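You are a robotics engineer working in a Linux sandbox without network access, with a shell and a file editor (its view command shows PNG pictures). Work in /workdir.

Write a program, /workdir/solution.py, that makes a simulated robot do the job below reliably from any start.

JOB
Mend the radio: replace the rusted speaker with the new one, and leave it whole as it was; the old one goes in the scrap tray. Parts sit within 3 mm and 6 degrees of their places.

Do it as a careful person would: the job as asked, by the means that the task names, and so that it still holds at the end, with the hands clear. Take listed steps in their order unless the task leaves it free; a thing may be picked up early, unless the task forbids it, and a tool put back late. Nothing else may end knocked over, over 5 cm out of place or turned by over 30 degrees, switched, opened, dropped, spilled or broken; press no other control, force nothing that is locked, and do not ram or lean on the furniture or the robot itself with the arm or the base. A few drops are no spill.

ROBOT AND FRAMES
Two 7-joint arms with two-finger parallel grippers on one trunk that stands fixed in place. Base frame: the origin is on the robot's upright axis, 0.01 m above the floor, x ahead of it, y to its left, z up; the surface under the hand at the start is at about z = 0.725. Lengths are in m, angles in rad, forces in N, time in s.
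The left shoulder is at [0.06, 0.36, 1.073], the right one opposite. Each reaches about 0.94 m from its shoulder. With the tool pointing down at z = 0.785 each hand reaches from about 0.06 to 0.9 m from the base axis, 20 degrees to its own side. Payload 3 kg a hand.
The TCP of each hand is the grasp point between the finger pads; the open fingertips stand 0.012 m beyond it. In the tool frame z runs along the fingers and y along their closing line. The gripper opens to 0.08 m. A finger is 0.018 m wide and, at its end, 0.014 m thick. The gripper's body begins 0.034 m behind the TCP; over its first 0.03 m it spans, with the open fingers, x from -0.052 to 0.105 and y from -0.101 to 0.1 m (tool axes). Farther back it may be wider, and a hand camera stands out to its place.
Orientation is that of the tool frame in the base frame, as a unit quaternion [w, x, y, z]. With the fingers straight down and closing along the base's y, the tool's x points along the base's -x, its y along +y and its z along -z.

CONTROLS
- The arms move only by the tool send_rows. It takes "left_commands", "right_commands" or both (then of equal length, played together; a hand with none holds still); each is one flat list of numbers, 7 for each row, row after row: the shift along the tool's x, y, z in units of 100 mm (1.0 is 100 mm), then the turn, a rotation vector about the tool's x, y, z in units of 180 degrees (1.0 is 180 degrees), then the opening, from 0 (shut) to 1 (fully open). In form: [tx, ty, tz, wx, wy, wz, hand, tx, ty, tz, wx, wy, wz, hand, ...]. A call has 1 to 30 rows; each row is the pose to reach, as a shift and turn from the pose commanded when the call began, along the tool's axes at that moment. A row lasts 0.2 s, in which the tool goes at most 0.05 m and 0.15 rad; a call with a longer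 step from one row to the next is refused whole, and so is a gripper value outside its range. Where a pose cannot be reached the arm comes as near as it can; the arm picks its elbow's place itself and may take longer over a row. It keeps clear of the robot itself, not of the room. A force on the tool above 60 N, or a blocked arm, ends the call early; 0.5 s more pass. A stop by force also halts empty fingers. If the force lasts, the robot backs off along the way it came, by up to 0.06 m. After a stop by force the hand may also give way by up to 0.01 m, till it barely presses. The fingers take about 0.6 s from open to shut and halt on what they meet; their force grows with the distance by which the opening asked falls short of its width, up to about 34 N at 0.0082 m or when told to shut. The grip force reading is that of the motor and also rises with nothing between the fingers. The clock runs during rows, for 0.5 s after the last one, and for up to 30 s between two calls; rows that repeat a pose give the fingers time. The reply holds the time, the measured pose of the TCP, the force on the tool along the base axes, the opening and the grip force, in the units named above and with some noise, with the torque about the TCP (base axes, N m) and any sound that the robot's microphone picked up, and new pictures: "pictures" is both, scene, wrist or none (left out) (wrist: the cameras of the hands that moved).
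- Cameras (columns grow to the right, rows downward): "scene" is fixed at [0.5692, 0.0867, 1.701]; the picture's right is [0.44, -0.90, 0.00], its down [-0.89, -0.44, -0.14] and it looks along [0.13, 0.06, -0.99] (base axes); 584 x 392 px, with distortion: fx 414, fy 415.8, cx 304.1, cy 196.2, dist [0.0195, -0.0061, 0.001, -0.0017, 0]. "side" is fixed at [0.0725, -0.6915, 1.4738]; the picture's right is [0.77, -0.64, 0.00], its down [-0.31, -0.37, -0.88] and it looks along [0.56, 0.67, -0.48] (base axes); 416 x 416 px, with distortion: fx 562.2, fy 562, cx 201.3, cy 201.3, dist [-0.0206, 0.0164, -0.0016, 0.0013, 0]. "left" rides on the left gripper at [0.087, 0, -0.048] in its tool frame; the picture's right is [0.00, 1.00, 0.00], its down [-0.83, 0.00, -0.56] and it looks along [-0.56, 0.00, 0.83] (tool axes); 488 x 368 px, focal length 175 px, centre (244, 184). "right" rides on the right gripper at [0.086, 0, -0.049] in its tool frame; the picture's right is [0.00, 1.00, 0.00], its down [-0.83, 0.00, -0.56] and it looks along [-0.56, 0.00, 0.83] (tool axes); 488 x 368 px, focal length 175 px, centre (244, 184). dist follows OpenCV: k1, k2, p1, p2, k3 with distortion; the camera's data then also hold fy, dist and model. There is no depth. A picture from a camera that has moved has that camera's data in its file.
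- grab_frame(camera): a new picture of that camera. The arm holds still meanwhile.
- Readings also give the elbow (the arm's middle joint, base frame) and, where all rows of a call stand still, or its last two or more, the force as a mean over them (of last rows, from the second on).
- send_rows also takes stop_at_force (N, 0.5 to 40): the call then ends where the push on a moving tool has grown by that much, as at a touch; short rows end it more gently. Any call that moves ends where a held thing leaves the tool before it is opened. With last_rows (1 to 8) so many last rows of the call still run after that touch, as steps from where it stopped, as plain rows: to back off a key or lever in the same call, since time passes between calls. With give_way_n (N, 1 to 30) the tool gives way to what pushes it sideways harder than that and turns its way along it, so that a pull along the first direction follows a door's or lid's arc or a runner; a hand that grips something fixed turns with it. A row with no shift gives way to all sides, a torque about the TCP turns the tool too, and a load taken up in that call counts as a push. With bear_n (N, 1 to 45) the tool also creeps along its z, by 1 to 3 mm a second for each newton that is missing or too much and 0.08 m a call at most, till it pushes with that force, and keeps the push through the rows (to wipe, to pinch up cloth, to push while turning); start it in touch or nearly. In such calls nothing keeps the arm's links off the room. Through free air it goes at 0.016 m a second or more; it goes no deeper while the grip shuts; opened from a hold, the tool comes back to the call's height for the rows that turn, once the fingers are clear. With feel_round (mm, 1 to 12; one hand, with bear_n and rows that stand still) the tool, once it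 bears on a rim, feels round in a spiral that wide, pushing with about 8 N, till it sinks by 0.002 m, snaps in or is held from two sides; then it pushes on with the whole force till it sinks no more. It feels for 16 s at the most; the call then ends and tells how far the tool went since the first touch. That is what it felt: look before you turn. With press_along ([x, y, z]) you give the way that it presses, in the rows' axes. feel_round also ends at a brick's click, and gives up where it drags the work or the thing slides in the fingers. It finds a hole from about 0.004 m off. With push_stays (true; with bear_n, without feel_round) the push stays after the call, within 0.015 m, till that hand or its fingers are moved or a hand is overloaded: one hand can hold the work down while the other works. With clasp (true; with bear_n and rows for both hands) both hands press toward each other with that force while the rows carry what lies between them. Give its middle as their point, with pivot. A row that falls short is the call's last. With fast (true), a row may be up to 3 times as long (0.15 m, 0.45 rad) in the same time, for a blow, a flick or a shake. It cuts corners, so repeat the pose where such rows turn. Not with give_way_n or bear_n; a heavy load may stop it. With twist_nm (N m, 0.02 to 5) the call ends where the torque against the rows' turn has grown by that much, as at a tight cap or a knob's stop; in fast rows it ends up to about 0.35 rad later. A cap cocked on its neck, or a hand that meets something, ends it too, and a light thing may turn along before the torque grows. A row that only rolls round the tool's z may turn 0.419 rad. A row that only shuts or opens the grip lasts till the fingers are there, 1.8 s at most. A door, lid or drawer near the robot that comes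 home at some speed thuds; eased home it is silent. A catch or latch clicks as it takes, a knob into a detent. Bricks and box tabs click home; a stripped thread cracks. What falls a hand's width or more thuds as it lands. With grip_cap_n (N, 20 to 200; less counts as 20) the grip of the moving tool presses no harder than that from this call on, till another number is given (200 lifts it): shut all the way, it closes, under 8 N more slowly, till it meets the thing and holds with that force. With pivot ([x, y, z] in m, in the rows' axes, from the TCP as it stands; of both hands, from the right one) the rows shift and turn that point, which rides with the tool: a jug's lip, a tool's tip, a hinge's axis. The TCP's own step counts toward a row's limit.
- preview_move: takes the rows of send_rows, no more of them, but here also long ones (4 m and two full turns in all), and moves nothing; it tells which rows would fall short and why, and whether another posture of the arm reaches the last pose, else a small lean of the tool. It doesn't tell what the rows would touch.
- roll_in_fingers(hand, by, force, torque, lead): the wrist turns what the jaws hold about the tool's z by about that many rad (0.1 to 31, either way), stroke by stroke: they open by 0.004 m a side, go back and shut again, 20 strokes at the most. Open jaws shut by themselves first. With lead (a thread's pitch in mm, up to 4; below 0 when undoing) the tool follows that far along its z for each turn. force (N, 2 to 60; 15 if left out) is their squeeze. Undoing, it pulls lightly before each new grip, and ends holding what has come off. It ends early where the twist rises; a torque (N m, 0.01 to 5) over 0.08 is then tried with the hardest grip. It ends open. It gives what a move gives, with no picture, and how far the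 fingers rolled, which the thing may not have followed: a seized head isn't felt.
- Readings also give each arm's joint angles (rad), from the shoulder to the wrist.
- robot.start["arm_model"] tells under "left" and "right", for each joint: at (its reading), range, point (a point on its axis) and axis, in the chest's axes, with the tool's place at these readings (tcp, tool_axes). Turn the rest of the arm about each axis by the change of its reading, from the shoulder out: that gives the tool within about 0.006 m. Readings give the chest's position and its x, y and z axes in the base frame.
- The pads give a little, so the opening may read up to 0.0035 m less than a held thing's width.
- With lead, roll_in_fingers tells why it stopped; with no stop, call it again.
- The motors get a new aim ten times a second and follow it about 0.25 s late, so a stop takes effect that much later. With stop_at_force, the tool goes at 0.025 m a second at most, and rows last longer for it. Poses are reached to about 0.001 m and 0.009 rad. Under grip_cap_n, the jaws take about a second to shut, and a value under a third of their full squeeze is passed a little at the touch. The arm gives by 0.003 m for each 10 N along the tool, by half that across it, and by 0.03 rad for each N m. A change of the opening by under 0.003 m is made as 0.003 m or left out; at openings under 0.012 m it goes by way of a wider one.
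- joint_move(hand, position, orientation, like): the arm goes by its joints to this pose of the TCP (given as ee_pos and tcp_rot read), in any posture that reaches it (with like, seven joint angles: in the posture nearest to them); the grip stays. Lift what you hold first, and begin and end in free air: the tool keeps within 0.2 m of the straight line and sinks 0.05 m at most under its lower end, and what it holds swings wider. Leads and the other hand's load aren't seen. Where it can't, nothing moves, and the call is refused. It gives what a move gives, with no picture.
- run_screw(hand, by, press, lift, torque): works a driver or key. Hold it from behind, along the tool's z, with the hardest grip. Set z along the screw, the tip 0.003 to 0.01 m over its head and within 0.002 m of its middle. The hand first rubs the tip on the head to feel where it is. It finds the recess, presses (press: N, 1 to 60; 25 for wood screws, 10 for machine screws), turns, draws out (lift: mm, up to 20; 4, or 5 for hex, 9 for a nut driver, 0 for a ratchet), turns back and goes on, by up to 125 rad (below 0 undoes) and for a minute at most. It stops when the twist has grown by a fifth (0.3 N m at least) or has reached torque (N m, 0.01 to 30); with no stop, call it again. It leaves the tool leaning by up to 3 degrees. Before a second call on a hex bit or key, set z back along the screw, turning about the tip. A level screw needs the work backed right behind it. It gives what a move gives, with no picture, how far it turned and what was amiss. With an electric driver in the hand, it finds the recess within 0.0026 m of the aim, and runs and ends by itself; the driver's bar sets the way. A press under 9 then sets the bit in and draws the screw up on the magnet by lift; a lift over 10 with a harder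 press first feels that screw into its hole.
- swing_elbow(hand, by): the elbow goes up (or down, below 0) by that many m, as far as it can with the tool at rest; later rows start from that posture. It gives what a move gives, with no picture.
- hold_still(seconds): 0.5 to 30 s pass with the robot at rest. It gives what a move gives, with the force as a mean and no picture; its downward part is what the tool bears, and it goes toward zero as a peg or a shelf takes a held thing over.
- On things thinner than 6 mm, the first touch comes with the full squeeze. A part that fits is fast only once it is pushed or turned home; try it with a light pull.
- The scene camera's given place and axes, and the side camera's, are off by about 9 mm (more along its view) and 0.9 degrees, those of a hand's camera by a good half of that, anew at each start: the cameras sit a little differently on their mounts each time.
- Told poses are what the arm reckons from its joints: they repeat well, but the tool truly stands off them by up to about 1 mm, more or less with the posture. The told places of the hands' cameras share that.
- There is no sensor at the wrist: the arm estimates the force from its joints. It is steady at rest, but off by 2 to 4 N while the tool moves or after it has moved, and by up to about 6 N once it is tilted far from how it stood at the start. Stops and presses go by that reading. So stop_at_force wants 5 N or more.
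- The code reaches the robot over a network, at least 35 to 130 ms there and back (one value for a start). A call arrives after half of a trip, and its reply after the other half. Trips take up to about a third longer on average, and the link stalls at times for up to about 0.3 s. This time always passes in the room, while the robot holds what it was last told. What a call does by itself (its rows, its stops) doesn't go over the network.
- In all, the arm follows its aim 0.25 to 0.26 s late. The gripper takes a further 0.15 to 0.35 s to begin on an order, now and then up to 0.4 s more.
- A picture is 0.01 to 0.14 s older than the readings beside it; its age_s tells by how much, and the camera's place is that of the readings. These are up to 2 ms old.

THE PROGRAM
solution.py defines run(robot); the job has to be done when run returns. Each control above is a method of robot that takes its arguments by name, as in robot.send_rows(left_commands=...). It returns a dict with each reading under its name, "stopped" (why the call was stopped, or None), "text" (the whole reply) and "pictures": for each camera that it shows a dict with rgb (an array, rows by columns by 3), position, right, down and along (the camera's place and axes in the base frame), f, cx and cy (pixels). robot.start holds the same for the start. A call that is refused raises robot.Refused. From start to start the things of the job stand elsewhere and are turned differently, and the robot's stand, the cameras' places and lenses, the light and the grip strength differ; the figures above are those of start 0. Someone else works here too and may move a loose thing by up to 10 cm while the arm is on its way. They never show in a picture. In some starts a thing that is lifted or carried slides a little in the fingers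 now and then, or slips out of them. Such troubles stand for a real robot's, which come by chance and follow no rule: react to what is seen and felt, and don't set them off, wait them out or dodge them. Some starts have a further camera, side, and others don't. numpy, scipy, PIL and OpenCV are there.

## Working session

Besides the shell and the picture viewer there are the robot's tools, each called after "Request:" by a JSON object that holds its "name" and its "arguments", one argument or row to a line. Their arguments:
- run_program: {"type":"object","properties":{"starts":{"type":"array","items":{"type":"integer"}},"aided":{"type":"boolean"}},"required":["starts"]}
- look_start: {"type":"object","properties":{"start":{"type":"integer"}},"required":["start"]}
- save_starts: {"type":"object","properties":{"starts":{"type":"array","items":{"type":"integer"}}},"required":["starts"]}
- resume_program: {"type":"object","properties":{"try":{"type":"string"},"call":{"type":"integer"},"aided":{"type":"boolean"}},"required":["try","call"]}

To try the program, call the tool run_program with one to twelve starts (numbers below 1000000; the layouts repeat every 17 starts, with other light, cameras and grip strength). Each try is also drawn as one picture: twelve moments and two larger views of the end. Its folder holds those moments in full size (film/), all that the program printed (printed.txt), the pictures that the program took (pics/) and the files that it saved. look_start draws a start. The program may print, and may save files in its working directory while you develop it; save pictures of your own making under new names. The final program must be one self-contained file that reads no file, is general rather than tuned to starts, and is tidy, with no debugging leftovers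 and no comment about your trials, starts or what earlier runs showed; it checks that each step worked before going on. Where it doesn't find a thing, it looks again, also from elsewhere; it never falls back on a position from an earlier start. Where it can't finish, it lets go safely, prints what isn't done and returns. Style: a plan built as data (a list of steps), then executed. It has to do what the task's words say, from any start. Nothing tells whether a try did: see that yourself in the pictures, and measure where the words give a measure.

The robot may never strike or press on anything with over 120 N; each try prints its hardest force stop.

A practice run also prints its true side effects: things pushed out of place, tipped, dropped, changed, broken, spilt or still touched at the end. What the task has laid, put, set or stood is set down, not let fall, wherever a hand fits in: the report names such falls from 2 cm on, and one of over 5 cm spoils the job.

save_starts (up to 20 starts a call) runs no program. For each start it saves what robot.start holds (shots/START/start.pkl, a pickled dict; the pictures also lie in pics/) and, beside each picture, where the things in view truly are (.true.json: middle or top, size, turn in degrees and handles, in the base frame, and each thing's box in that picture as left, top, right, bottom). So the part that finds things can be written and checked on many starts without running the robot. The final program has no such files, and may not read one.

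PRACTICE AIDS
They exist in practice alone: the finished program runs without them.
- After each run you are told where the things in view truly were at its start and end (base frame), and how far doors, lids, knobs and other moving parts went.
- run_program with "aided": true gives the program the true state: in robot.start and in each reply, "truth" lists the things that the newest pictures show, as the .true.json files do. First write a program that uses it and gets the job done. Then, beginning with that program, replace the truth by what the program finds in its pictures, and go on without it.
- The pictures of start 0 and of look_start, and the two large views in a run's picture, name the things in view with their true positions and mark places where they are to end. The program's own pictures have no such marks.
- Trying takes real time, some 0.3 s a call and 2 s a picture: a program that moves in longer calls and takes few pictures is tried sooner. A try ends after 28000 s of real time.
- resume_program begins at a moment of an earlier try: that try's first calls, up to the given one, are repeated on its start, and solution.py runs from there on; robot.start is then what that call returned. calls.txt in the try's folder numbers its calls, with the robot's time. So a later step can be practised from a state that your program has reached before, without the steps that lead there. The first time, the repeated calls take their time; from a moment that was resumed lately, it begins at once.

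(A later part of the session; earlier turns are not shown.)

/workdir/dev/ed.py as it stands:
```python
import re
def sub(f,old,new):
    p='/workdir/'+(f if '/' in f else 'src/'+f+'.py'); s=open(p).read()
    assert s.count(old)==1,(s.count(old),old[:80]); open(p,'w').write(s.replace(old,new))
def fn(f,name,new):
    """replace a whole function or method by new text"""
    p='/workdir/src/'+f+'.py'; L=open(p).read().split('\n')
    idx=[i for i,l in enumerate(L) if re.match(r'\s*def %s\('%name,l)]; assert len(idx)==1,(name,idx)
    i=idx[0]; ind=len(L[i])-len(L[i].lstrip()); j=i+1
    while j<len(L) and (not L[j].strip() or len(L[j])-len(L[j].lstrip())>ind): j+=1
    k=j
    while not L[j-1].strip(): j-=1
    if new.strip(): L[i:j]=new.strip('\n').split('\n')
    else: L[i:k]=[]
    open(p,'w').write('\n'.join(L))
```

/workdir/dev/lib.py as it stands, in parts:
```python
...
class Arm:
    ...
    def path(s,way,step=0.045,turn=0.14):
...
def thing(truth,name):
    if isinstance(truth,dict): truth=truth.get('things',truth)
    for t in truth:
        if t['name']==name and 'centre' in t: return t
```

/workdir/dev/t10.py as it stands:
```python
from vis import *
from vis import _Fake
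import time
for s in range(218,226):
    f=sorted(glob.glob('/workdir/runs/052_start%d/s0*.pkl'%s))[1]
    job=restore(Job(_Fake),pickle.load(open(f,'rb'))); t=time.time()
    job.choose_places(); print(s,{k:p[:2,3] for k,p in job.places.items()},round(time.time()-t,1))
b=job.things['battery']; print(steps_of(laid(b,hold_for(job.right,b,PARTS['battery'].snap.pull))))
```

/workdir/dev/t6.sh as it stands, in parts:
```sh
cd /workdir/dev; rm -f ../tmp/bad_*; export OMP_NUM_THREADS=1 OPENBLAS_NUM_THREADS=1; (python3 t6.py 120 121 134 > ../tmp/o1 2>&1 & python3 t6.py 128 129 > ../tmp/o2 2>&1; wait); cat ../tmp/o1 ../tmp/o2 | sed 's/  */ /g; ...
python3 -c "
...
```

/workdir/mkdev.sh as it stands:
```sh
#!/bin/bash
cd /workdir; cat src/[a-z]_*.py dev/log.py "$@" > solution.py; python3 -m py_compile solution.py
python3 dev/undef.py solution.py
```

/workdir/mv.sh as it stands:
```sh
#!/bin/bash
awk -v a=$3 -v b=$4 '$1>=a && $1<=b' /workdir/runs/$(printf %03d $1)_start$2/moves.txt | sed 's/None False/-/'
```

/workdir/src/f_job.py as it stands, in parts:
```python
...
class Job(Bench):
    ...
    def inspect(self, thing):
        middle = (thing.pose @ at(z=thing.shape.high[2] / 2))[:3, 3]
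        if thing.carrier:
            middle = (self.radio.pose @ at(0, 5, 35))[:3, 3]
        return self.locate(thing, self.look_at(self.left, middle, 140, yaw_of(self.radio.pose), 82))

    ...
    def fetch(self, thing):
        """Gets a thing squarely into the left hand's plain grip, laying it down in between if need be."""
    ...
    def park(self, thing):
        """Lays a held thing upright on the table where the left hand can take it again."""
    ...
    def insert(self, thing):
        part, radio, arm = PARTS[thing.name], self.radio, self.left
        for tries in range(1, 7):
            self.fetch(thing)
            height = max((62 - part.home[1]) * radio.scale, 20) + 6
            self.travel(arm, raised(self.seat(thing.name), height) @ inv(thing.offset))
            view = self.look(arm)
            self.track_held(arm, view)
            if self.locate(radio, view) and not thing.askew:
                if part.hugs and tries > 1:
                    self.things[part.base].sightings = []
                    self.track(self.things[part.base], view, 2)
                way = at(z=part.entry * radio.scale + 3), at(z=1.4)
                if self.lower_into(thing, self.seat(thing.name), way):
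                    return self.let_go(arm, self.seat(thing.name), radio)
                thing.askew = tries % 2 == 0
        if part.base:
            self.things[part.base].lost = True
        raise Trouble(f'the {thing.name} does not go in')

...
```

```bash
cd /workdir && ./mv.sh 72 291 192 206; echo; ./mv.sh 72 297 408 430; awk '$1>=408 && $1<=440' runs/072_start297/log.txt | sed 's/single \[[^]]*\] //; s/used \[[^]]*\] //; s/aim \[[^]]*\] //; s/  */ /g' | cut -c1-170 | head -30
```

```text
192 left pull 3 - aim (702.5 132.2 798.5 y-98.6 t36.0) pose (705.5 133.8 798.7 y-98.0 t35.8) F 11 1 -13.9 w 26.5 | (699.5 103.4 788.9 y81.4 t37.0) F -5 -1 51 j -0.5 1.1 0.8
193 right pull_off 6 - aim (697.6 100.7 790.0 y81.5 t36.0) pose (697.4 100.7 790.6 y81.8 t36.1) F -1 -0 6.2 w 55.3 j 0.2 1.1 0.6
194 right open_to 2 - aim (697.6 100.7 789.9 y81.5 t36.1) pose (697.5 100.8 789.7 y81.7 t36.1) F 2 -0 2.5 w 64.2 j 0.2 1.1 0.6
195 right advance 6 - aim (694.6 80.2 818.0 y81.6 t36.1) pose (694.7 79.9 817.5 y81.7 t36.1) F 0 -0 1.6 w 64.2 j 0.1 1.0 0.6
196 right stand_by 15 - aim (619.7 -479.8 956.9 y45.0 t0.0) pose (619.1 -479.4 957.2 y45.0 t0.2) F -2 0 1.3 w 64.2 j -0.4 0.2 0.2
197 left rise 7 - aim (702.6 132.2 828.1 y-98.6 t36.0) pose (702.9 132.2 829.0 y-98.6 t36.0) F 1 -3 -0.4 w 26.5 j -0.5 1.0 0.9
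198 left travel 29 - aim (699.4 558.2 775.5 y-99.1 t36.0) pose (699.5 558.2 775.6 y-99.0 t36.0) F -0 -3 -0.8 w 26.5 j -0.9 1.2 0.7
199 left rise 6 7 True aim (699.4 558.2 767.4 y-99.1 t36.0) pose (699.8 558.3 767.4 y-99.1 t35.9) F -0 -3 2.2 w 26.5 j -0.9 1.2 0.7
200 left open_to 2 - aim (699.5 558.2 767.5 y-99.1 t36.0) pose (699.7 558.4 767.6 y-99.1 t35.9) F -0 -3 2.2 w 42.5 j -0.9 1.2 0.7
201 left advance 6 - aim (703.7 584.4 803.8 y-99.1 t36.0) pose (703.9 584.4 803.8 y-99.1 t35.9) F 0 -2 -0.5 w 42.5 j -0.9 1.2 0.7
202 left open_to 2 - aim (703.8 584.3 803.8 y-99.1 t36.0) pose (703.8 584.3 803.7 y-99.1 t35.9) F 0 -1 -1.1 w 0.0 j -0.9 1.2 0.7
203 left open_to 2 - aim (703.8 584.3 803.8 y-99.1 t36.0) pose (703.8 584.3 803.7 y-99.1 t35.9) F 1 -1 -1.1 w 42.3 j -0.9 1.2 0.7
205 left rise 11 20 False aim (703.8 584.4 856.8 y-99.1 t36.0) pose (704.0 584.5 857.2 y-99.1 t35.9) F -0 -2 1.9 w 42.3 j -1.0 1.1 0.8
206 left open_to 2 - aim (703.9 584.4 857.0 y-99.1 t36.0) pose (704.0 584.4 857.2 y-99.1 t35.9) F -0 -2 1.9 w 0.0 j -1.0 1.1 0.8

408 left strain 4 - aim (684.6 191.4 805.7 y-95.7 t0.0) pose (686.0 190.4 820.3 y-95.6 t0.4) F -7 2 28.4 w 0.0 j -0.1 0.7 0.4
409 left strain 4 - aim (683.6 191.7 800.7 y-95.7 t0.0) pose (686.0 190.4 820.2 y-95.6 t0.5) F -6 3 37.5 w 0.0 j -0.1 0.7 0.4
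410 left strain 4 - aim (682.6 192.1 795.7 y-95.7 t0.0) pose (686.2 190.8 819.1 y-95.6 t0.6) F -6 2 45.3 w 0.0 j -0.1 0.7 0.4
411 left rise 9 - aim (682.6 192.2 845.8 y-95.6 t0.1) pose (682.4 192.4 846.0 y-95.5 t0.1) F 1 1 -2.5 w 0.0 j -0.2 0.6 0.5
412 left travel 6 - aim (675.9 96.8 849.2 y-95.6 t6.0) pose (675.7 96.7 848.8 y-95.6 t5.9) F 0 2 -0.5 w 78.4 j -0.1 0.7 0.5
414 left poise 1 - aim (675.2 98.6 849.1 y-94.8 t6.0) pose (675.3 98.8 848.9 y-94.8 t6.0) F 1 -0 -1.0 w 78.4 j -0.1 0.7 0.5
415 left poise 6 9 False aim (675.1 98.5 824.0 y-94.8 t6.0) pose (675.1 98.5 823.8 y-94.8 t5.9) F 1 0 -0.3 w 78.4 j -0.1 0.8 0.5
417 left rise 15 7 False aim (675.1 98.4 779.2 y-94.8 t6.0) pose (675.0 98.2 779.0 y-94.8 t5.9) F 0 2 0.4 w 78.4 j -0.0 0.8 0.4
418 left open_to 2 - aim (675.0 98.3 779.1 y-94.8 t5.9) pose (674.9 98.2 778.9 y-94.8 t5.9) F 0 2 -0.1 w 63.5 j -0.0 0.8 0.4
419 left rise 4 - aim (675.2 98.3 791.0 y-94.8 t6.0) pose (675.5 98.3 790.9 y-94.8 t6.1) F 0 2 -6.2 w 63.5 j -0.0 0.8 0.5
420 left travel 11 - aim (790.5 147.2 812.8 y-96.3 t5.9) pose (790.2 147.3 812.5 y-96.3 t6.0) F -1 -1 -1.6 w 63.4 j -0.0 1.1 0.4
422 left travel 10 - aim (674.6 99.1 802.6 y-96.3 t6.0) pose (674.5 99.2 801.8 y-96.3 t6.2) F 1 0 -5.0 w 62.8 j -0.0 0.8 0.5
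423 left rise 6 7 True aim (674.6 99.1 801.3 y-96.3 t6.0) pose (675.0 98.9 801.3 y-96.3 t6.0) F 1 1 -1.8 w 62.8 j -0.0 0.8 0.5
424 left open_to 2 - aim (674.5 99.3 801.3 y-96.3 t6.0) pose (674.3 99.6 801.2 y-96.3 t6.1) F 1 -0 -1.7 w 78.8 j -0.0 0.8 0.5
425 left advance 6 - aim (675.1 103.9 845.9 y-96.3 t6.0) pose (675.2 103.9 845.5 y-96.3 t6.0) F 1 -0 -3.4 w 78.8 j -0.1 0.7 0.5
426 left open_to 2 - aim (675.1 103.9 845.8 y-96.3 t6.0) pose (675.2 103.8 845.7 y-96.3 t6.0) F 1 -0 -3.3 w 0.0 j -0.1 0.7 0.5
427 left open_to 2 - aim (675.1 103.9 845.8 y-96.3 t6.0) pose (675.2 103.8 845.7 y-96.3 t6.0) F 0 -0 -3.4 w 78.6 j -0.1 0.7 0.5
429 left rise 4 20 False aim (675.1 103.9 863.6 y-96.3 t6.0) pose (675.1 104.1 863.7 y-96.3 t6.0) F 0 -0 -3.1 w 78.6 j -0.1 0.7 0.5
430 left open_to 2 - aim (675.1 104.0 863.6 y-96.3 t6.0) pose (675.2 104.1 863.6 y-96.3 t6.0) F 0 -0 -3.0 w 0.0 j -0.1 0.7 0.5
 410 text: ['heard: snap']
 410 bear_down left 45.3 ['chassis', 'battery', 'clip']
 411 == STEP radio to holder t=697 real 548 cpu 32 rss 412 296
 413 track v75 radio True (676.2 110.9 743.5 y-4.8 t0.0) joint [-1.19 1.48 0.78] e0.44 c0.52 e0.88 c0.69 TRUE d[-0.7 1.1 -0. ] yaw+0.2 tilt 0
 415 settle left 0 [-0.07 0.02 -0.29 0.17 -0.08 0. ] spare 143
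 416 still v76 radio True e0.86 c0.63 TRUE d[-0.7 1.1 -0. ] yaw+0.2 tilt 0
 418 grasp radio left (-12.5, 22, 64, -90, 6) dw -0.4 off [ 0.23 0.2 -0.47]
 421 held v77 radio wide [-11.44 5.13 -16.05] SLID e0.22 c0.33 e0.25 c0.32 TRUE d[-2.8 8.2 9.4] yaw+4.7 tilt 14
 423 let_go radio (676.4 111.8 743.5 y-6.3 t0.0) held at [ 0.01 -0.05 14.31 -0.07 -0.01 -0.01] push -1.8
 428 !! radio to holder: the radio came to rest too high
 439 lie v81 radio True c0.90 e0.88 g0.32 tilt 0 at [-2. 48. 32.] alt c-0.15 t180 TRUE d[-1. 0.4 -0. ] yaw+0.3 tilt 0
 439 found radio (673.2 106.6 743.5 y-8.7 t0.0) TRUE d[-1. 0.4 -0. ] yaw+0.3 tilt 0
 439 rests radio True False
```

```bash
cd /workdir && cat src/e_bench.py
```

```text
# ---------------------------------------------------------------- the bench as seen

HEADROOM = 12  # what is carried stays this far above what it passes over


def widen(heights, cells):
    return cv2.dilate(heights, np.ones((2 * cells + 1,) * 2))


class Bench:
    """What lies where, and the ways of finding that out."""

    CELL = 4
    AREA = np.stack(np.meshgrid(np.arange(300, 1100, CELL), np.arange(-600, 1000, CELL),
                                indexing='ij'), -1)

    def __init__(self, robot):
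        self.robot = robot
        self.left, self.right = Arm(robot, 'left', self.note), Arm(robot, 'right', self.note)
        self.table = TABLE_HEIGHT
        self.bare = np.zeros(self.AREA.shape[:2], bool)
        self.things = {}
        self.places = {}  # kept free for these things
        self.misses = Counter()  # by what was tried and with which thing
        self.random = np.random.default_rng(0)
        self.snapped = SNAP_FITS
        self.radio = self.tray = None

    # -- the model

    def home(self, name):
        """The pose of a part in the radio's frame."""
        return at(0, *np.multiply(PARTS[name].home, self.radio.scale))

    def seat(self, name):
        """Where a thing belongs; a part that fits over another is shifted with that."""
        if name == 'radio':
            return self.things['holder'].pose
        part, shift = PARTS[name], (0, 0)
        if part.hugs and self.things[part.base].carrier is self.radio:
            shift = np.clip((self.things[part.base].offset - self.home(part.base))[:2, 3], -1.3, 1.3)
        return self.radio.pose @ at(*shift) @ self.home(name)

    def assembly(self, names):
        """The shape of the housing with these parts in it."""
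        solids = list(HOUSING.solids)
        for name in names:
            shift = [0, *PARTS[name].home]
            solids += [solid._replace(low=solid.low + shift, high=solid.high + shift)
                       for solid in PARTS[name].shape.solids]
        return Shape(*solids)

    def count_snaps(self, change):
        self.snapped = SNAP_FITS[:max(len(self.snapped) + change, 0)]
        self.radio.shape = self.assembly(self.snapped)

    def note(self, reply):
        """Takes in the readings and the sounds: a snap fit snaps as it shuts and pops as it opens."""
        self.left.read(reply)
        self.right.read(reply)
        for sound in re.findall('snap|pop', ''.join(re.findall('heard.*', reply['text']))):
            self.count_snaps(1 if sound == 'snap' else -1)

    def whole(self, thing):
        """A thing as it looks with the loose parts that lie in it."""
        if thing is not self.radio or 'chassis' in self.snapped:
            return thing
        names = [name for name in PARTS if self.things[name].carrier is thing]
        return Thing(self.assembly(names), thing.pose, thing.scale, thing.name)

    def others(self, *left_out):
        return [thing for thing in self.things.values()
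                if thing not in left_out and thing.name not in self.snapped]

    def standing(self, *left_out):
        """The things on the table, without those left out and whatever rides on them or an arm."""
        away = [*left_out, self.held_by(self.left), self.held_by(self.right)]
        return [thing for thing in self.others(*away) if not (thing.carrier and thing.carrier in away)]

    def other(self, arm):
        return self.right if arm is self.left else self.left

    def held_by(self, arm):
        return next((thing for thing in self.things.values() if thing.carrier is arm), None)

    def lose(self, thing, why):
        """Gives up on where a loose thing was thought to be."""
        thing.lost = True
        raise Trouble(why)

    def cells(self, points):
        index = np.round((points[..., :2] - self.AREA[0, 0]) / self.CELL).astype(int)
        return tuple(np.moveaxis(np.clip(index, 0, np.array(self.bare.shape) - 1), -1, 0))

    def plane(self, height=0):
        return np.dstack([self.AREA, np.full(self.bare.shape, self.table + height)])

    def relief(self, things):
        """A map of how high these things stand above the table."""
        heights = np.zeros(self.bare.shape, np.float32)
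        blocks = [carry(thing.frame, corners_of(solid)) for thing in things
                  for solid in thing.shape.solids]
        for corners in sorted(blocks, key=lambda corners: corners[:, 2].max()):
            hull = cv2.convexHull(np.int32(np.transpose(self.cells(corners)[::-1])))
            cv2.fillConvexPoly(heights, hull, corners[:, 2].max() - self.table)
        return heights

    def blobs(self, mask, smallest):
        """The connected areas of a map that cover so many square millimetres, largest first."""
        _, labels, stats, _ = cv2.connectedComponentsWithStats(np.uint8(mask))
        areas = stats[:, cv2.CC_STAT_AREA] * self.CELL ** 2
        return [self.AREA[labels == k] for k in np.argsort(-areas) if k and areas[k] >= smallest]

    def table_top(self):
        hull = cv2.convexHull(np.int32(np.transpose(self.cells(self.blobs(self.bare, 0)[0])[::-1])))
        return cv2.fillConvexPoly(np.zeros(self.bare.shape, np.uint8), hull, 1)

    def room(self, free):
        """A map of how far it is to the nearest place that isn't free."""
        return self.CELL * cv2.distanceTransform(np.uint8(free), cv2.DIST_L2, 5)

    def obstacles(self, *left_out):
        """A map of heights that also counts the places kept free, and takes unknown things as steep."""
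        kept = [self.things[name].moved_to(pose) for name, pose in self.places.items()
                if self.things[name] not in left_out]
        known = widen(self.relief(self.standing()), 3) > 0
        unknown = ~self.bare & ~known & (self.table_top().cumsum(0) > 2)
        guess = 1.5 * self.room(unknown) + 10 * unknown
        return np.maximum(self.relief(self.standing(*left_out) + kept), np.float32(guess))

    # -- getting about

    def clearing(self, tools, points, heights):
        """For each tool pose: the height at which these points on the tool pass over a map of heights."""
        swept = carry(tools, points)
        lack = widen(heights, 4)[self.cells(swept)] + self.table + HEADROOM - swept[..., 2]
        return tools[..., 2, 3] + lack.max(-1)

    def low_way(self, arm, straight):
        """The way for a load: bent round high things and the table's edge, and close over the rest."""
        held = self.held_by(arm)
        load = carry(inv(arm.pose), held.points)
        bulges = lattice((150, 30), (150, 30), None, None, None, None)[:, None] - np.eye(4)
        ways = straight + np.sin(np.linspace(0, np.pi, len(straight)))[:, None, None] * bulges
        points, obstacles = np.concatenate([hand_points(arm.width), load]), self.obstacles(held)
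        least = np.array([self.clearing(way, points, obstacles) for way in ways])
        least[:, [0, -1]] = np.maximum(least[:, [0, -1]], straight[[0, -1], 2, 3])
        strides = norm(np.gradient(ways[..., :2, 3], axis=1), axis=2)
        gone = strides.cumsum(1)
        ways[..., 2, 3] = (least[:, None] - np.abs(gone[:, None] - gone[..., None])).max(2)
        brink = np.clip(50 - self.room(self.table_top()), 0, 40)[self.cells(carry(ways, load))].max(2)
        risk = ways[..., 2, 3] - self.table - 15 + 3 * brink + 50 * np.maximum(10 - arm.spare_reach(ways), 0)
        return ways[(strides * risk).sum(1).argmin()]

    def travel(self, arm, goal, opening=None):
        """Takes a hand to a pose, over whatever stands between."""
        if abs(arm.joints[0]) > 1.9 or arm.joints[1] > 1.55:
            self.stand_by(arm)
        if abs(yaw_of(goal) - yaw_of(arm.aim)) > 170:
            self.travel(arm, arm.within_reach(at(*arm.aim[:2, 3], self.table + 110) @ pointing_down()))
        distance, angle = apart(arm.aim, goal)
        shares = np.linspace(0, 1, int(max(distance / 18, angle / 7)) + 2)
        straight = np.array([between(arm.aim, goal, share) for share in shares])
        if self.held_by(arm):
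            arm.move(*self.low_way(arm, straight), goal, step=30, rest=1)
        else:
            points = hand_points(max(arm.width, opening or 0))
            cruise = self.clearing(straight, points, self.relief(self.standing())).max() + 10
            up, over = (raised(pose, max(cruise - pose[2, 3], 0)) for pose in (arm.aim, goal))
            arm.move(up, over, goal, opening=opening, rest=1)
        if apart(arm.pose, goal)[0] > 4:
            arm.aim = arm.pose
            arm.move(goal, rest=1)

    def stand_by(self, arm):
        goal = at(620, 480 * arm.sign, self.table + 220) @ pointing_down(-45 * arm.sign)
        if apart(arm.aim, goal)[0] > 20:
            arm.move(raised(arm.aim, max(0, self.table + 140 - arm.aim[2, 3])), goal)
            with suppress(self.robot.Refused):
                arm.unwind()

    def look(self, arm):
        picture = self.robot.grab_frame(camera=arm.side)['pictures'][arm.side]
        if not arm.lens:
            self.measure_lens(arm, picture)
        view = View(picture, arm.lens)
        other = self.other(arm)
        view.hands = arm.hand(view.tool) + other.hand(other.pose)
        view.width = arm.width
        self.bare |= view.colour_at('table', self.plane()) == 1
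        return view

    def look_at(self, arm, target, distance, yaw=0, elevation=88):
        """A picture from that far off the target, looking toward yaw and down by the elevation.

        Where the arm doesn't reach that far, it looks less steeply.
        """
        for down in range(elevation, 49, -2):
            tool = pointing_down(yaw, CAMERA_ELEVATION - down)
            eye = target - (at(yaw=yaw) @ motion([0, 0, 0, 0, down, 0]))[:3, 0] * distance
            goal = at(*eye - tool[:3, :3] @ CAMERA_PLACE) @ tool
            if arm.spare_reach(goal) > 25:
                break
        self.stand_by(self.other(arm))
        self.travel(arm, arm.within_reach(goal), None if self.held_by(arm) else 80)
        return self.look(arm)

    # -- calibration

    def measure_lens(self, arm, picture):
        """Finds from the fingers in its picture how a camera sits, and what it shows as white."""
        lens = Lens(inv(arm.pose) @ told_pose(picture))
        view, edges = View(picture, lens), finger_outline(arm.width)
        frames = lattice((15, 1), (15, 1), (27, 1.5), None, None, None) @ inv(lens.mount)
        frame = frames[in_batches(lambda some: view.edge_score(some, edges), frames).argmax()]
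        steps, (share,) = fit([(view, edges)], lambda steps: [motion(steps) @ frame],
                              (3, 3, 3, 0, 0.5, 0.5))
        if share < 0.6:
            raise Trouble(f'the {arm.side} fingers do not show in their camera')
        lens.error = inv(motion(steps) @ frame @ lens.mount)
        spots = [(9, side * (arm.width / 2 + y), z) for side in (1, -1) for y, z in FINGER_WHITE]
        columns, rows = np.round(view.project(carry(view.tool, np.array(spots)))).astype(int).T
        lens.white = np.median(picture['rgb'][rows, columns], 0)
        arm.lens = lens

    def measure_table(self):
        """Finds the table's height by touching a bare place of it."""
        arm = self.left
        handy = LOOKOUTS.mean(0) - (80, 0)
        merit = np.minimum(self.room(self.bare), 80) - 0.1 * norm(self.AREA - handy, axis=2)
        x, y = self.AREA.reshape(-1, 2)[merit.argmax()]
        above = at(x, y, self.table + 45) @ pointing_down()
        arm.move(raised(above, 150), raised(above, 50), opening=0)
        if arm.move(above, step=5, touch=9) or not arm.rise(-60, step=4, touch=7):
            raise Trouble('the table is not where it seemed')
        self.table = arm.pose[2, 3] - fingertip_depth(0)
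        arm.rise(150)

    def measure_radio(self, directions):
        """Fits the radio's pose and size, and the left camera's seat, to views from all round."""
        radio, lens, views = self.radio, self.left.lens, []
        for yaw, elevation in directions:
            middle = (radio.pose @ at(0, 10, 40))[:3, 3]
            view = self.look_at(self.left, middle, 150, yaw_of(radio.pose) + yaw, elevation)
            views.append(view)
        poses = radio.pose @ lattice((9, 1), (9, 1), None, None, None, (3, 1.5))
        trials = [Thing(radio.shape, radio.pose, radio.scale * k) for k in (0.94, 0.97, 1, 1.03, 1.06)]
        merit = [sum(scores(view, trial, view.hands, poses) for view in views) for trial in trials]
        size, place = np.unravel_index(np.argmax(merit), np.shape(merit))
        radio.scale = trials[size].scale
        radio.put(poses[place])

        def to_cameras(steps):
            error = lens.error @ motion(steps[:6])
            frame = radio.pose @ motion(steps[6:12]) @ np.diag([radio.scale + steps[12]] * 3 + [1])
            return ([inv(view.told @ error) @ frame for view in views]
                    + [inv(lens.mount @ error)] * len(views))

        for _ in range(2):
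            holder = self.things.get('holder') or Thing(HOLDER, radio.pose, radio.scale)
            radio.sightings = [(view, outline(radio, view.eye, [holder, *view.hands])) for view in views]
            fingers = [(view, finger_outline(view.width)) for view in views]
            steps, shares = fit(radio.sightings + fingers, to_cameras,
                                (2, 2, 2, 0.7, 0.7, 0.7, 3, 3, 0, 0, 0, 2, 0.03))
            lens.error = lens.error @ motion(steps[:6])
            radio.put(radio.pose @ motion(steps[6:12]))
            radio.scale += steps[12]
        if np.mean(shares[:len(views)]) < 0.45:
            raise Trouble('the radio does not look as it should')
        return views

    # -- finding things

    def spot(self, thing, view, poses):
        """The best match of a thing in a picture among widely spread poses, or None."""
        others = [other for other in self.others(thing) if other.carrier is not thing] + view.hands
        thing, found = self.whole(thing), []
        above = thing.moved_to(np.eye(4))
        spots = patches(above, np.array([0, 0, 1e4]))
        frames = inv(view.camera) @ poses @ above.frame
        merit = in_batches(lambda some: view.colour_score(some, spots), frames)
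        near = lattice((8, 1.6), (8, 1.6), None, None, None, None if thing.shape.round else (8, 2))
        while len(found) < 6 and merit.max(initial=0) > 0.35:
            pose = poses[merit.argmax()]
            found.append(match(view, thing.moved_to(pose), others, pose, near, (3, 3, 1, 0, 0, 3)))
            alike = (norm(poses[:, :3, 3] - pose[:3, 3], axis=1) < 20) & (poses[:, :3, 1] @ pose[:3, 1] > 0.9)
            merit[alike] = 0
        return max((one for one in found if quality(one) > 1.38), key=quality, default=None)

    def likely_poses(self, view, colour, height, yaws, floor=0):
        """Upright poses wherever that colour shows at that height over the table."""
        shows = view.colour_at(colour, self.plane(height)) * self.table_top() == 1
        shows &= norm(self.AREA - view.eye[:2], axis=2) < 1.3 * (view.eye[2] - self.table)
        steps = [(x, y, self.table + floor, 0, 0, yaw)
                 for x, y in self.AREA[::2, ::2][shows[::2, ::2]] for yaw in yaws]
        return motion(steps) if steps else np.zeros((0, 4, 4))

    def find_radio(self, views):
        """Looks closely wherever the clip's orange shows beside the holder's blue."""
        merit = 1
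        for colour, height in (('blue', 8), ('orange', 62)):
            shows = sum(view.colour_at(colour, self.plane(height)) == 1 for view in views)
            merit = merit * cv2.GaussianBlur(np.float32(shows), (0, 0), 10)
        for yaw in (0, -40, 0):
            x, y = self.AREA.reshape(-1, 2)[merit.argmax()]
            view = self.look_at(self.left, np.array([x, y, self.table + 40]), 210, yaw, 68)
            poses = self.likely_poses(view, 'orange', 62, range(0, 360, 10), HOLDER_FLOOR) @ at(y=-35)
            trials = [Thing(self.assembly(self.snapped), np.eye(4), size, 'radio')
                      for size in np.arange(0.86, 1.15, 0.04)]
            found = [(one, trial) for trial in trials for one in [self.spot(trial, view, poses)] if one]
            if found:
                one, trial = max(found, key=lambda pair: quality(pair[0]))
                return trial.moved_to(level(one.pose, self.table + HOLDER_FLOOR))
            if yaw:
                merit[norm(self.AREA - (x, y), axis=2) < 100] = 0
        raise Trouble('the radio is not to be seen')

    def find_tray(self, views):
        """Notes where the tray is, by the first picture that shows it whole."""
        for view in views:
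            red = np.uint8(view.colour_at('red', self.plane()) * view.colour_at('red', self.plane(TRAY_RIM)))
            for blob in self.blobs(cv2.morphologyEx(red, cv2.MORPH_CLOSE, np.ones((3, 3))), 4000):
                (x, y), sides, yaw = cv2.minAreaRect(np.float32(blob))
                if min(sides) > 65 and max(sides) < 150:
                    shape = tray_shape(*np.divide(sides, 2) + 3)
                    self.things['tray'] = self.tray = Thing(shape, at(x, y, self.table, yaw), name='tray')
                    return
        raise Trouble('the scrap tray is not to be seen')

    def lookouts(self, near=None):
        """Views from above: first of a place, then of the table round it."""
        places = LOOKOUTS if near is None else [near, *sorted(LOOKOUTS, key=lambda place: norm(place - near))]
        for x, y in places:
            yield self.look_at(self.left, np.array([x, y, self.table]), 260, elevation=74)

    def check_tray(self, view):
        spots = patches(self.tray, view.eye, self.others(self.tray) + view.hands)
        shifts = lattice((40, 5), (40, 5), None, None, None, None)
        merit = view.colour_score(inv(view.camera) @ shifts @ self.tray.frame, spots)
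        if merit.max() < 0.3 or norm(shifts[merit.argmax(), :2, 3]) > 19:
            self.lose(self.tray, 'the scrap tray is not where it was')

    def search_places(self, thing, overviews):
        """Where to look for a thing: where it was last, then what stands out in views from above."""
        if not overviews:
            yield (thing.pose @ thing.middle)[:3, 3]
        yield from Search(self, thing, overviews or list(self.lookouts())).places(LOOKOUTS.mean(0), 600)

    def find(self, thing, overviews=()):
        """Finds how a thing lies, wherever and whichever way up, from three sides."""
        for place in self.search_places(thing, overviews):
            for _ in range(2):
                place = np.array([*place[:2], self.table + 20])
                views = [self.look_at(self.left, place, 180, yaw, elevation)
                         for yaw, elevation in ((-55, 62), (0, 86), (55, 62))]
                if not (self.radio.lost or self.radio.carrier) and norm(self.radio.pose[:3, 3] - place) < 160:
                    self.track(self.radio, views[1])
                pose = Search(self, thing, views).best_lie(place)
                if pose is None or all(mistaken(view, thing.moved_to(pose), self.others(thing) + view.hands)
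                                       for view in views):
                    break
                before, place = place, (pose @ thing.middle)[:3, 3]
                if norm((place - before)[:2]) < 60:
                    turned = thing.shape.symmetric and pose[:3, 1] @ thing.pose[:3, 1] < 0
                    thing.put(pose @ at(yaw=180 * turned))
                    return thing.touch()
        raise Trouble(f'the {thing.name} is not to be seen')

    def track(self, thing, view, leeway=12):
        """Updates the pose of a resting thing from a picture; tells whether it was there."""
        others = self.others(thing) + view.hands
        turn = None if thing.shape.round else (leeway / 2, 1.5)
        spread = (3, 3, 0.15, 0, 0, 0 if thing.shape.round else 3)
        found = match(view, thing, others, thing.pose,
                      lattice((leeway, 1.5), (leeway, 1.5), None, None, None, turn), spread, 3)
        if quality(found) < 1.6 and not thing.carrier:
            poses = thing.pose @ lattice((112, 8), (112, 8), None, None, None, turn and (30, 10))
            free = self.relief(self.standing(thing))[self.cells(poses[:, :3, 3])] == 0
            moved = self.spot(thing, view, poses[free])
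            if moved and quality(moved) > quality(found) + 0.1:
                found, thing.sightings = moved, []
        if thing.sightings:
            unmoved = refine(view, thing, others, thing.pose, spread, thing.sightings)
            if believable(unmoved) and unmoved.edges > found.edges - 0.2:
                found = unmoved
            else:
                thing.sightings = []
        if not believable(found) or mistaken(view, thing.moved_to(found.pose), others):
            return False
        found = refine(view, thing.moved_to(found.pose), others, found.pose, spread, thing.sightings)
        thing.sightings = [found.sighting, *thing.sightings[:2]]
        thing.put(raised(found.pose, thing.pose[2, 3] - found.pose[2, 3]), thing.carrier)
        return True

    def track_held(self, arm, view):
        """Updates how a thing lies in the fingers from a picture, and notes whether it slid askew.

        The more often it has been gripped anew for that, the clearer the sign has to be.
        """
        thing = self.held_by(arm)
        seen, others = thing.moved_to(view.tool @ thing.offset), self.standing() + view.hands
        found = refine(view, seen, others, view.tool, (0.4, 0.4, 0.2, 0.1, 0.15, 0))
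        slid = match(view, seen, others, view.tool,
                     lattice((12, 1.2), None, (12, 1.2), None, (20, 2), None), (1, 0.3, 1, 0.2, 2, 0))
        doubt = 0.15 + 0.07 * self.misses['hold', thing.name]
        if slid.edges > found.edges + doubt and max(apart(slid.pose, seen.pose)) > 1.5:
            along, _, deeper, _, pitch, _ = steps_of(inv(view.tool) @ slid.pose @ inv(thing.offset))
            found, thing.askew = slid, np.any(np.abs([along, deeper, pitch]) > (7, 1.5, 1.5))
        elif found.edges < 0.45 - doubt:  # nothing fits; what slides, slides down
            found, thing.askew = found._replace(pose=raised(found.pose, -8)), True
        self.misses['hold', thing.name] += thing.askew
        thing.offset = inv(view.tool) @ found.pose
```

```bash
cd /workdir && cat src/a_geom.py src/b_shapes.py
```

```text
"""Mends the radio: takes it apart, swaps its speaker and builds it up again.

PLAN, at the end of this file, lists the steps. The things are modelled as blocks and drums, which are
fitted to the pictures of the hand cameras; heights are felt, and snap fits are heard. A step that does not
work out raises Trouble: then whatever was lost is looked for and fetched back, and the step is tried again.

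Lengths are in millimetres, angles in degrees and forces in newtons; a pose is a 4 x 4 matrix.
"""
import itertools
import re
from collections import Counter, namedtuple
from contextlib import suppress
from functools import lru_cache, reduce

import cv2
import numpy as np
from numpy.linalg import inv, norm
from scipy.spatial.transform import Rotation


# ---------------------------------------------------------------- geometry

def motion(steps):
    """Poses for shifts and rotation vectors, given as [..., 6]."""
    steps = np.asarray(steps, float)
    poses = np.zeros(steps.shape[:-1] + (4, 4))
    turns = Rotation.from_rotvec(steps[..., 3:].reshape(-1, 3), degrees=True)
    poses[..., :3, :3] = turns.as_matrix().reshape(steps.shape[:-1] + (3, 3))
    poses[..., :3, 3] = steps[..., :3]
    poses[..., 3, 3] = 1
    return poses


def steps_of(pose):
    turn = Rotation.from_matrix(pose[:3, :3]).as_rotvec(degrees=True)
    return np.concatenate([pose[:3, 3], turn])


def at(x=0, y=0, z=0, yaw=0):
    return motion([x, y, z, 0, 0, yaw])


def raised(pose, height):
    return at(z=height) @ pose


def between(first, last, share):
    return first @ motion(share * steps_of(inv(first) @ last))


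def level(pose, z):
    return at(*pose[:2, 3], z, yaw_of(pose))


def apart(first, last):
    """The distance and the angle between two poses."""
    steps = steps_of(inv(first) @ last)
    return norm(steps[:3]), norm(steps[3:])


def yaw_of(pose):
    return np.degrees(np.arctan2(-pose[0, 1], pose[1, 1]))


def tilt_of(pose):
    return np.degrees(np.arccos(np.clip(pose[2, 2], -1, 1)))


def wrap(angle, period=360):
    return (angle + period / 2) % period - period / 2


def carry(pose, points):
    return points @ np.swapaxes(pose[..., :3, :3], -1, -2) + pose[..., None, :3, 3]


def unit(vectors):
    return vectors / (norm(vectors, axis=-1, keepdims=True) + 1e-9)


def swing(first, last):
    """The shortest turn that takes one direction to another."""
    angle = np.degrees(np.arccos(np.clip(np.dot(first, last), -1, 1)))
    return motion([0, 0, 0, *angle * unit(np.cross(first, last))])


def pointing_down(yaw=0, lean=0):
    """The tool's orientation; with a lean the wrist tips over toward the camera's side."""
    return at(yaw=yaw) @ motion([0, 0, 0, 0, 180 - lean, 0])


# ---------------------------------------------------------------- shapes

Solid = namedtuple('Solid', 'low high colour bevel round')
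MIRRORING = ('silver', 'rust')  # of a thin metal plate, only the upper face stands out


def box(x, y, z, colour, bevel=0.0):
    """A block; an extent is a (from, to) pair or a half width."""
    spans = np.array([(-e, e) if np.isscalar(e) else e for e in (x, y, z)], float)
    return Solid(spans[:, 0], spans[:, 1], colour, bevel, False)


def drum(radius, z, colour, bevel=0.0):
    return box(radius, radius, z, colour, bevel)._replace(round=True)


def corners_of(block):
    return np.array(list(itertools.product(*zip(block.low, block.high))))


def edges_of(solid, spacing=2.5):
    """Points along a solid's edges, each with the normals of the two faces that meet there."""
    ends = {-1: solid.low, 1: solid.high}
    axes = np.eye(3)
    if solid.round:
        radius = solid.high[0]
        for angle in np.linspace(0, 2 * np.pi, int(9 * radius / spacing), endpoint=False):
            out = np.array([np.cos(angle), np.sin(angle), 0])
            for side, end in ends.items():
                yield radius * out + end[2] * axes[2], out, side * axes[2]
        return
    for along, side_a, side_b in itertools.product(range(3), ends, ends):
        a, b = (along + 1) % 3, (along + 2) % 3
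        first, last = solid.low[along] + solid.bevel + 1, solid.high[along] - solid.bevel - 1
        for place in np.linspace(first, last, max(0, int((last - first) / spacing + 1))):
            point = place * axes[along] + ends[side_a][a] * axes[a] + ends[side_b][b] * axes[b]
            yield point, side_a * axes[a], side_b * axes[b]


def enter(solid, origins, rays):
    """How far along each ray a solid begins, and when it passes each axis's face; x, y, z come first."""
    near, far = [], []
    if solid.round:
        a = rays[0] ** 2 + rays[1] ** 2 + 1e-12
        b = origins[0] * rays[0] + origins[1] * rays[1]
        square = b * b - a * (origins[0] ** 2 + origins[1] ** 2 - float(solid.high[0]) ** 2)
        half = np.sign(square) * np.sqrt(np.abs(square))
        near, far = [(-b - half) / a] * 2, [(half - b) / a] * 2
    for axis in range(len(near), 3):
        low, high = ((float(end[axis]) - origins[axis]) / (rays[axis] + 1e-12) for end in solid[:2])
        near.append(np.minimum(low, high))
        far.append(np.maximum(low, high))
    start = reduce(np.maximum, near)
    return np.where((start < reduce(np.minimum, far)) & (start > 0), start, np.inf), near


class Shape:
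    def __init__(self, *solids):
        self.solids = solids
        rows = [(*edge, [solid.bevel], solid.colour in MIRRORING and solid.high[2] - solid.low[2] < 5)
                for solid in solids for edge in edges_of(solid)]
        self.corner, self.face_a, self.face_b, self.bevel, self.sheet = map(np.array, zip(*rows))
        self.tangent = np.cross(self.face_a, self.face_b)
        self.low = np.min([solid.low for solid in solids], 0)
        self.high = np.max([solid.high for solid in solids], 0)
        volumes = [np.prod(solid.high - solid.low) for solid in solids]
        self.balance = np.average([(solid.low + solid.high) / 2 for solid in solids], 0, volumes)
        self.colour, self.round = solids[0].colour, solids[0].round
        self.symmetric = np.allclose(sum(solid.low + solid.high for solid in solids)[:2], 0)


class Thing:
    """A shape that lies in the room, or rides on a carrier: an arm or another thing."""

    def __init__(self, shape, pose, scale=1.0, name=''):
        self.shape, self.offset, self.scale, self.name = shape, pose, scale, name
        self.carrier = None
        self.lost = False
        self.fallen = False  # no hand has taken it since it slipped
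        self.askew = False  # held, but not squarely in the left hand's plain grip
        self.sightings = []  # since it was last touched

    @property
    def pose(self):
        return self.carrier.pose @ self.offset if self.carrier else self.offset

    @property
    def size(self):
        return np.diag([self.scale] * 3 + [1])

    @property
    def frame(self):
        return self.pose @ self.size

    @property
    def middle(self):
        return at(*self.scale * (self.shape.low + self.shape.high) / 2)

    @property
    def radius(self):
        return self.scale * norm(self.shape.high - self.shape.low) / 2

    @property
    def points(self):
        return carry(self.frame, self.shape.corner[::3])

    def put(self, pose, carrier=None):
        self.carrier = carrier
        self.offset = inv(carrier.pose) @ pose if carrier else pose

    def touch(self):
        """Forgets the earlier pictures of it and of what it lies in."""
        self.sightings = []
        if isinstance(self.carrier, Thing):
            self.carrier.touch()

    def moved_to(self, pose):
        return Thing(self.shape, pose, self.scale, self.name)


def cast(eye, rays, things):
    """For each ray from the eye: how far off it meets a thing, and that face's colour and axis."""
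    reach = np.full(len(rays), 1e6)
    colour = np.full(len(rays), 'table', dtype='U8')
    face = np.full(len(rays), 2)
    for thing in things:
        back = inv(thing.frame)
        origin, local = back[:3, :3] @ eye + back[:3, 3], back[:3, :3] @ rays.T
        for solid in thing.shape.solids:
            start, faces = enter(solid, origin, local)
            nearer = np.flatnonzero(start < reach)
            reach[nearer], colour[nearer] = start[nearer], solid.colour
            face[nearer] = np.argmax([passed[nearer] for passed in faces], 0)
    return reach, colour, face


# The radio's frame: x across it, y toward the antenna, z up from under the middle of its cavity.
# These are its proportions; its size is measured.
HOUSING = Shape(
    box(30.5, 70.5, (0.5, 3), 'black'),
    box((-31.6, -30), (-71.4, 73), (0, 38.4), 'black', 1.2),
    box((30, 31.6), (-71.4, 73), (0, 38.4), 'black', 1.2),
    box(31.6, (-71.4, -70), (0, 38.4), 'black', 1.2),
    box(31.7, (69.7, 91.3), (0, 51.8), 'black', 3),
    box(5.8, (76.7, 84.6), (51.8, 59), 'black', 0.6),
    box((12.5, 24.7), (103, 178), (20.6, 32.8), 'black', 6),
    box((-27, -13), (84, 111), (19.7, 33.7), 'black', 7),
    box((-8.5, 4), (85, 110), (20.5, 33), 'black', 6),
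    box((-34.4, -31), (-0.1, 30), (24.6, 34.3), 'orange', 0.7),
    box(19.9, (18.3, 56), (6.4, 8.4), 'silver'),
    box((-31.7, -31.6), (-56.8, -15.5), (23.7, 33.2), 'silver'))
FITTINGS = Shape(  # inside the housing; they hardly show, but fingers would meet them
    box(22, (-53.3, -9.3), (3, 8), 'black'),
    *[box(30, y, (3, 17), 'black') for y in ((-70, -63.5), (63.5, 70))],
    *[box(x, y, (3, 31.8), 'black') for x in ((-30, -23.6), (23.6, 30)) for y in ((-70, -62), (62, 70))])
CLIP = Shape(
    box(13.05, (-55.7, 35.5), (0, 2.8), 'orange', 0.5),
    box(13.1, (35.5, 55.7), (0, 11.8), 'orange', 1),
    box(6.6, (40.8, 50.2), (-0.05, 0.05), 'any'))
BATTERY = Shape(
    box(28.6, 43.75, (1.7, 15.5), 'grey'),
    box(26.9, 42.05, (0, 17.2), 'grey'),
    box(3.8, (-33.5, -8.5), (17.1, 17.25), 'silver'))
CHASSIS = Shape(
    box(29.15, 68.8, (0, 3), 'silver', 0.4),
    box(14, (20.2, 57.2), (1, 20), 'silver', 1.5))
CAN = Shape(
    box(14.2, 17.2, (9.4, 11.3), 'brass', 0.9),
    *[box(x, 17.2, (0, 9.5), 'brass', 0.9) for x in ((-14.2, -11.3), (11.3, 14.2))],
    *[box(14.2, y, (0, 9.5), 'brass', 0.9) for y in ((-17.2, -14.4), (14.4, 17.2))],
    box(11.35, 14.45, (-0.05, 0.05), 'any'))
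BOARD = Shape(
    box(28.4, 61, (0, 2), 'green'),
    box(22.4, 68.2, (0, 2), 'green'),
    box(11.15, 14.3, (1, 10.7), 'black', 0.8),
    box((-12.3, -2.5), (-45.3, -35.7), (1.9, 2.05), 'black'),
    box((6.3, 14.5), (-46.3, -38.7), (1.9, 2.05), 'black'),
    box((-1.7, 12.7), (39.3, 53.2), (1.9, 2.05), 'black'))
RING = Shape(
    drum(20.4, (0, 1.8), 'silver', 0.3),
    drum(15.05, (1.8, 9.6), 'silver', 0.3),
    drum(11.7, (-0.05, 9.65), 'any'))
COLLAR = Shape(drum(15.05, (9.5, 9.6), 'silver', 0.3))  # the ring's upper edge
NEW_SPEAKER, OLD_SPEAKER = (Shape(drum(20.3, (0, 4), colour), drum(11, (4, 12.5), colour))
                            for colour in ('silver', 'rust'))
HOLDER = Shape(
    box(45.1, 107.3, (-8, 0), 'blue', 1),
    box((-44.5, -32.9), 50.4, (0, 13.9), 'blue', 1),
    box((32.9, 44.5), 50.4, (0, 13.9), 'blue', 1),
    box(25.3, (-84.5, -72.4), (0, 6.1), 'blue', 1),
    box(25.3, (92.4, 104.8), (0, 6.1), 'blue', 1),
    box(12.5, 130, (-7.9, -5), 'any'))

# One finger in the tool's frame, y counted from its pad: what it hides, and its sharp edges.
FINGER = Shape(
    box(10, (-1, 15.5), (-8, 10), 'hand'),
    box(10, (7, 22), (-15, -5), 'hand'),
    box(10, (10, 28), (-23, -14), 'hand'),
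    box(12, (6, 32), (-40, -22), 'hand'))
PALM = Shape(box(18, 100, (-70, -35), 'hand'))
FINGER_EDGES = [
    ((9, 9.1, -5), (9, 9.1, 7.5)), ((9, 14, -5), (9, 14, 7.5)), ((9, 1, 9), (9, 13, 9)),
    ((-9, 1, -5.9), (-9, 7, -5.9)), ((-7, 8.4, -5.9), (7, 8.4, -5.9)),
    ((9, 16.4, -8), (9, 25.1, -21)), ((-9, 8.6, -8), (-9, 15.35, -21))]
FINGER_WHITE = [(11.5, -3), (11.5, 0), (11.5, 3), (11.5, 6), (15, -10), (18, -14), (20, -17)]
CAMERA_PLACE, CAMERA_ELEVATION = np.array([87, 0, -48]), 56

TABLE_HEIGHT = 733  # a first guess
FARTHEST = 950  # no hand gets at what lies farther ahead
TRAY_FLOOR, TRAY_RIM, HOLDER_FLOOR = 4, 22, 8
LEDGE_DISTANCE = 32.2  # from the speaker's middle
LOOKOUTS = np.array([(740, 600), (750, 420), (750, 240), (740, 60), (700, -120)])


def tray_shape(a, b):
    walls = [(a, (b - 4, b)), (a, (-b, 4 - b)), ((a - 4, a), b), ((-a, 4 - a), b)]
    return Shape(box(a, b, (0, TRAY_FLOOR), 'red'), *[box(x, y, (0, TRAY_RIM), 'red') for x, y in walls])


# y: where along the thing; floor: the height on it that the fingertips stay above; yaw: the tool's.
Grip = namedtuple('Grip', 'y floor width yaw lean', defaults=(0,))
# A snap fit is pulled by one hand's grip while the other's fingers, so far apart, hold the radio down.
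Snap = namedtuple('Snap', 'puller pull down')
# home: y and z in the radio; entry: how far above that its guides begin;
# grips: the first is the one to fit it with; base: the loose part under it; hugs: it fits round that.
Part = namedtuple('Part', 'shape home entry grips snap base hugs', defaults=(None, None, False))

# To either side of the talk button; the first is nearer to where the radio balances.
RADIO_GRIPS = [Grip(-12.5, 22, 64, -90, 6), Grip(42, 23, 64, -90)]
PARTS = {
    'clip': Part(CLIP, (35.3, 52), 7, [Grip(45.6, 3, 20.2, 0), Grip(45.6, 2, 26.2, -90)],
                 Snap('left', Grip(46, 1, 26.2, -90, 40), Grip(50, 38.4, 57, 90, 26))),
    'battery': Part(BATTERY, (-24.6, 34.7), 17, [Grip(0, 5, 58, -90)],
                    Snap('right', Grip(34, 4.7, 58, 90, 41), Grip(35, 51.8, 0, -90, 40))),
    'chassis': Part(CHASSIS, (0, 31.8), 7, [Grip(30.5, 7.2, 28, -90), Grip(38.7, 5, 37, 0)],
                    Snap('left', Grip(49, 7, 28, -90, 36), Grip(16.5, 38.4, 57, 90, 36)), base='can'),
    'can': Part(CAN, (0, 19), 9, [Grip(0, 2.5, 34.2, 0), Grip(0, 1, 28.2, -90)], base='board', hugs=True),
    'board': Part(BOARD, (0, 17), 22, [Grip(0, 3, 28.2, 0), Grip(0, 3, 22.3, -90)], base='ring'),
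    'ring': Part(RING, (-31.3, 7), 9, [Grip(0, 1.8, 30, 0)], base='new speaker', hugs=True),
    'old speaker': Part(OLD_SPEAKER, (-31.3, 3), 5, [Grip(0, 4, 21.7, 0)]),
    'new speaker': Part(NEW_SPEAKER, (-31.3, 3), 5, [Grip(0, 4, 21.7, 0)]),
}
SNAP_FITS = ['chassis', 'battery', 'clip']  # from the inside out
```

```bash
cd /workdir && cp -r src bak/12 && cat > tmp/e.py <<'EOF'
import sys
sys.path.insert(0,'/workdir/dev')
from ed import *
sub('f_job', """        for tries in range(1, 7):
            self.fetch(thing)
            height""", """        for tries in range(1, 7):
            if not (thing.carrier or radio.sightings):  # with the part in the hand, less of the radio shows
                self.inspect(radio)
            self.fetch(thing)
            height""")
sub('f_job', """                thing.askew = tries % 2 == 0
        if part.base:""", """                if tries % 2 == 0:
                    self.park(thing)
        if part.base:""")
EOF
python3 tmp/e.py && diff bak/12/f_job.py src/f_job.py; ./mkdev.sh && cd dev && python3 t10.py | tail -3
```

```text
597a598,599
>             if not (thing.carrier or radio.sightings):  # with the part in the hand, less of the radio shows
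>                 self.inspect(radio)
610c612,613
<                 thing.askew = tries % 2 == 0
---
>                 if tries % 2 == 0:
>                     self.park(thing)
224 {'radio': array([700.,  72.]), 'battery': array([620., -56.])} 0.3
225 {'radio': array([684.,  96.]), 'battery': array([620., -64.])} 0.3
[-0.   -0.42  6.45 -2.73  0.   -0.  ]
```

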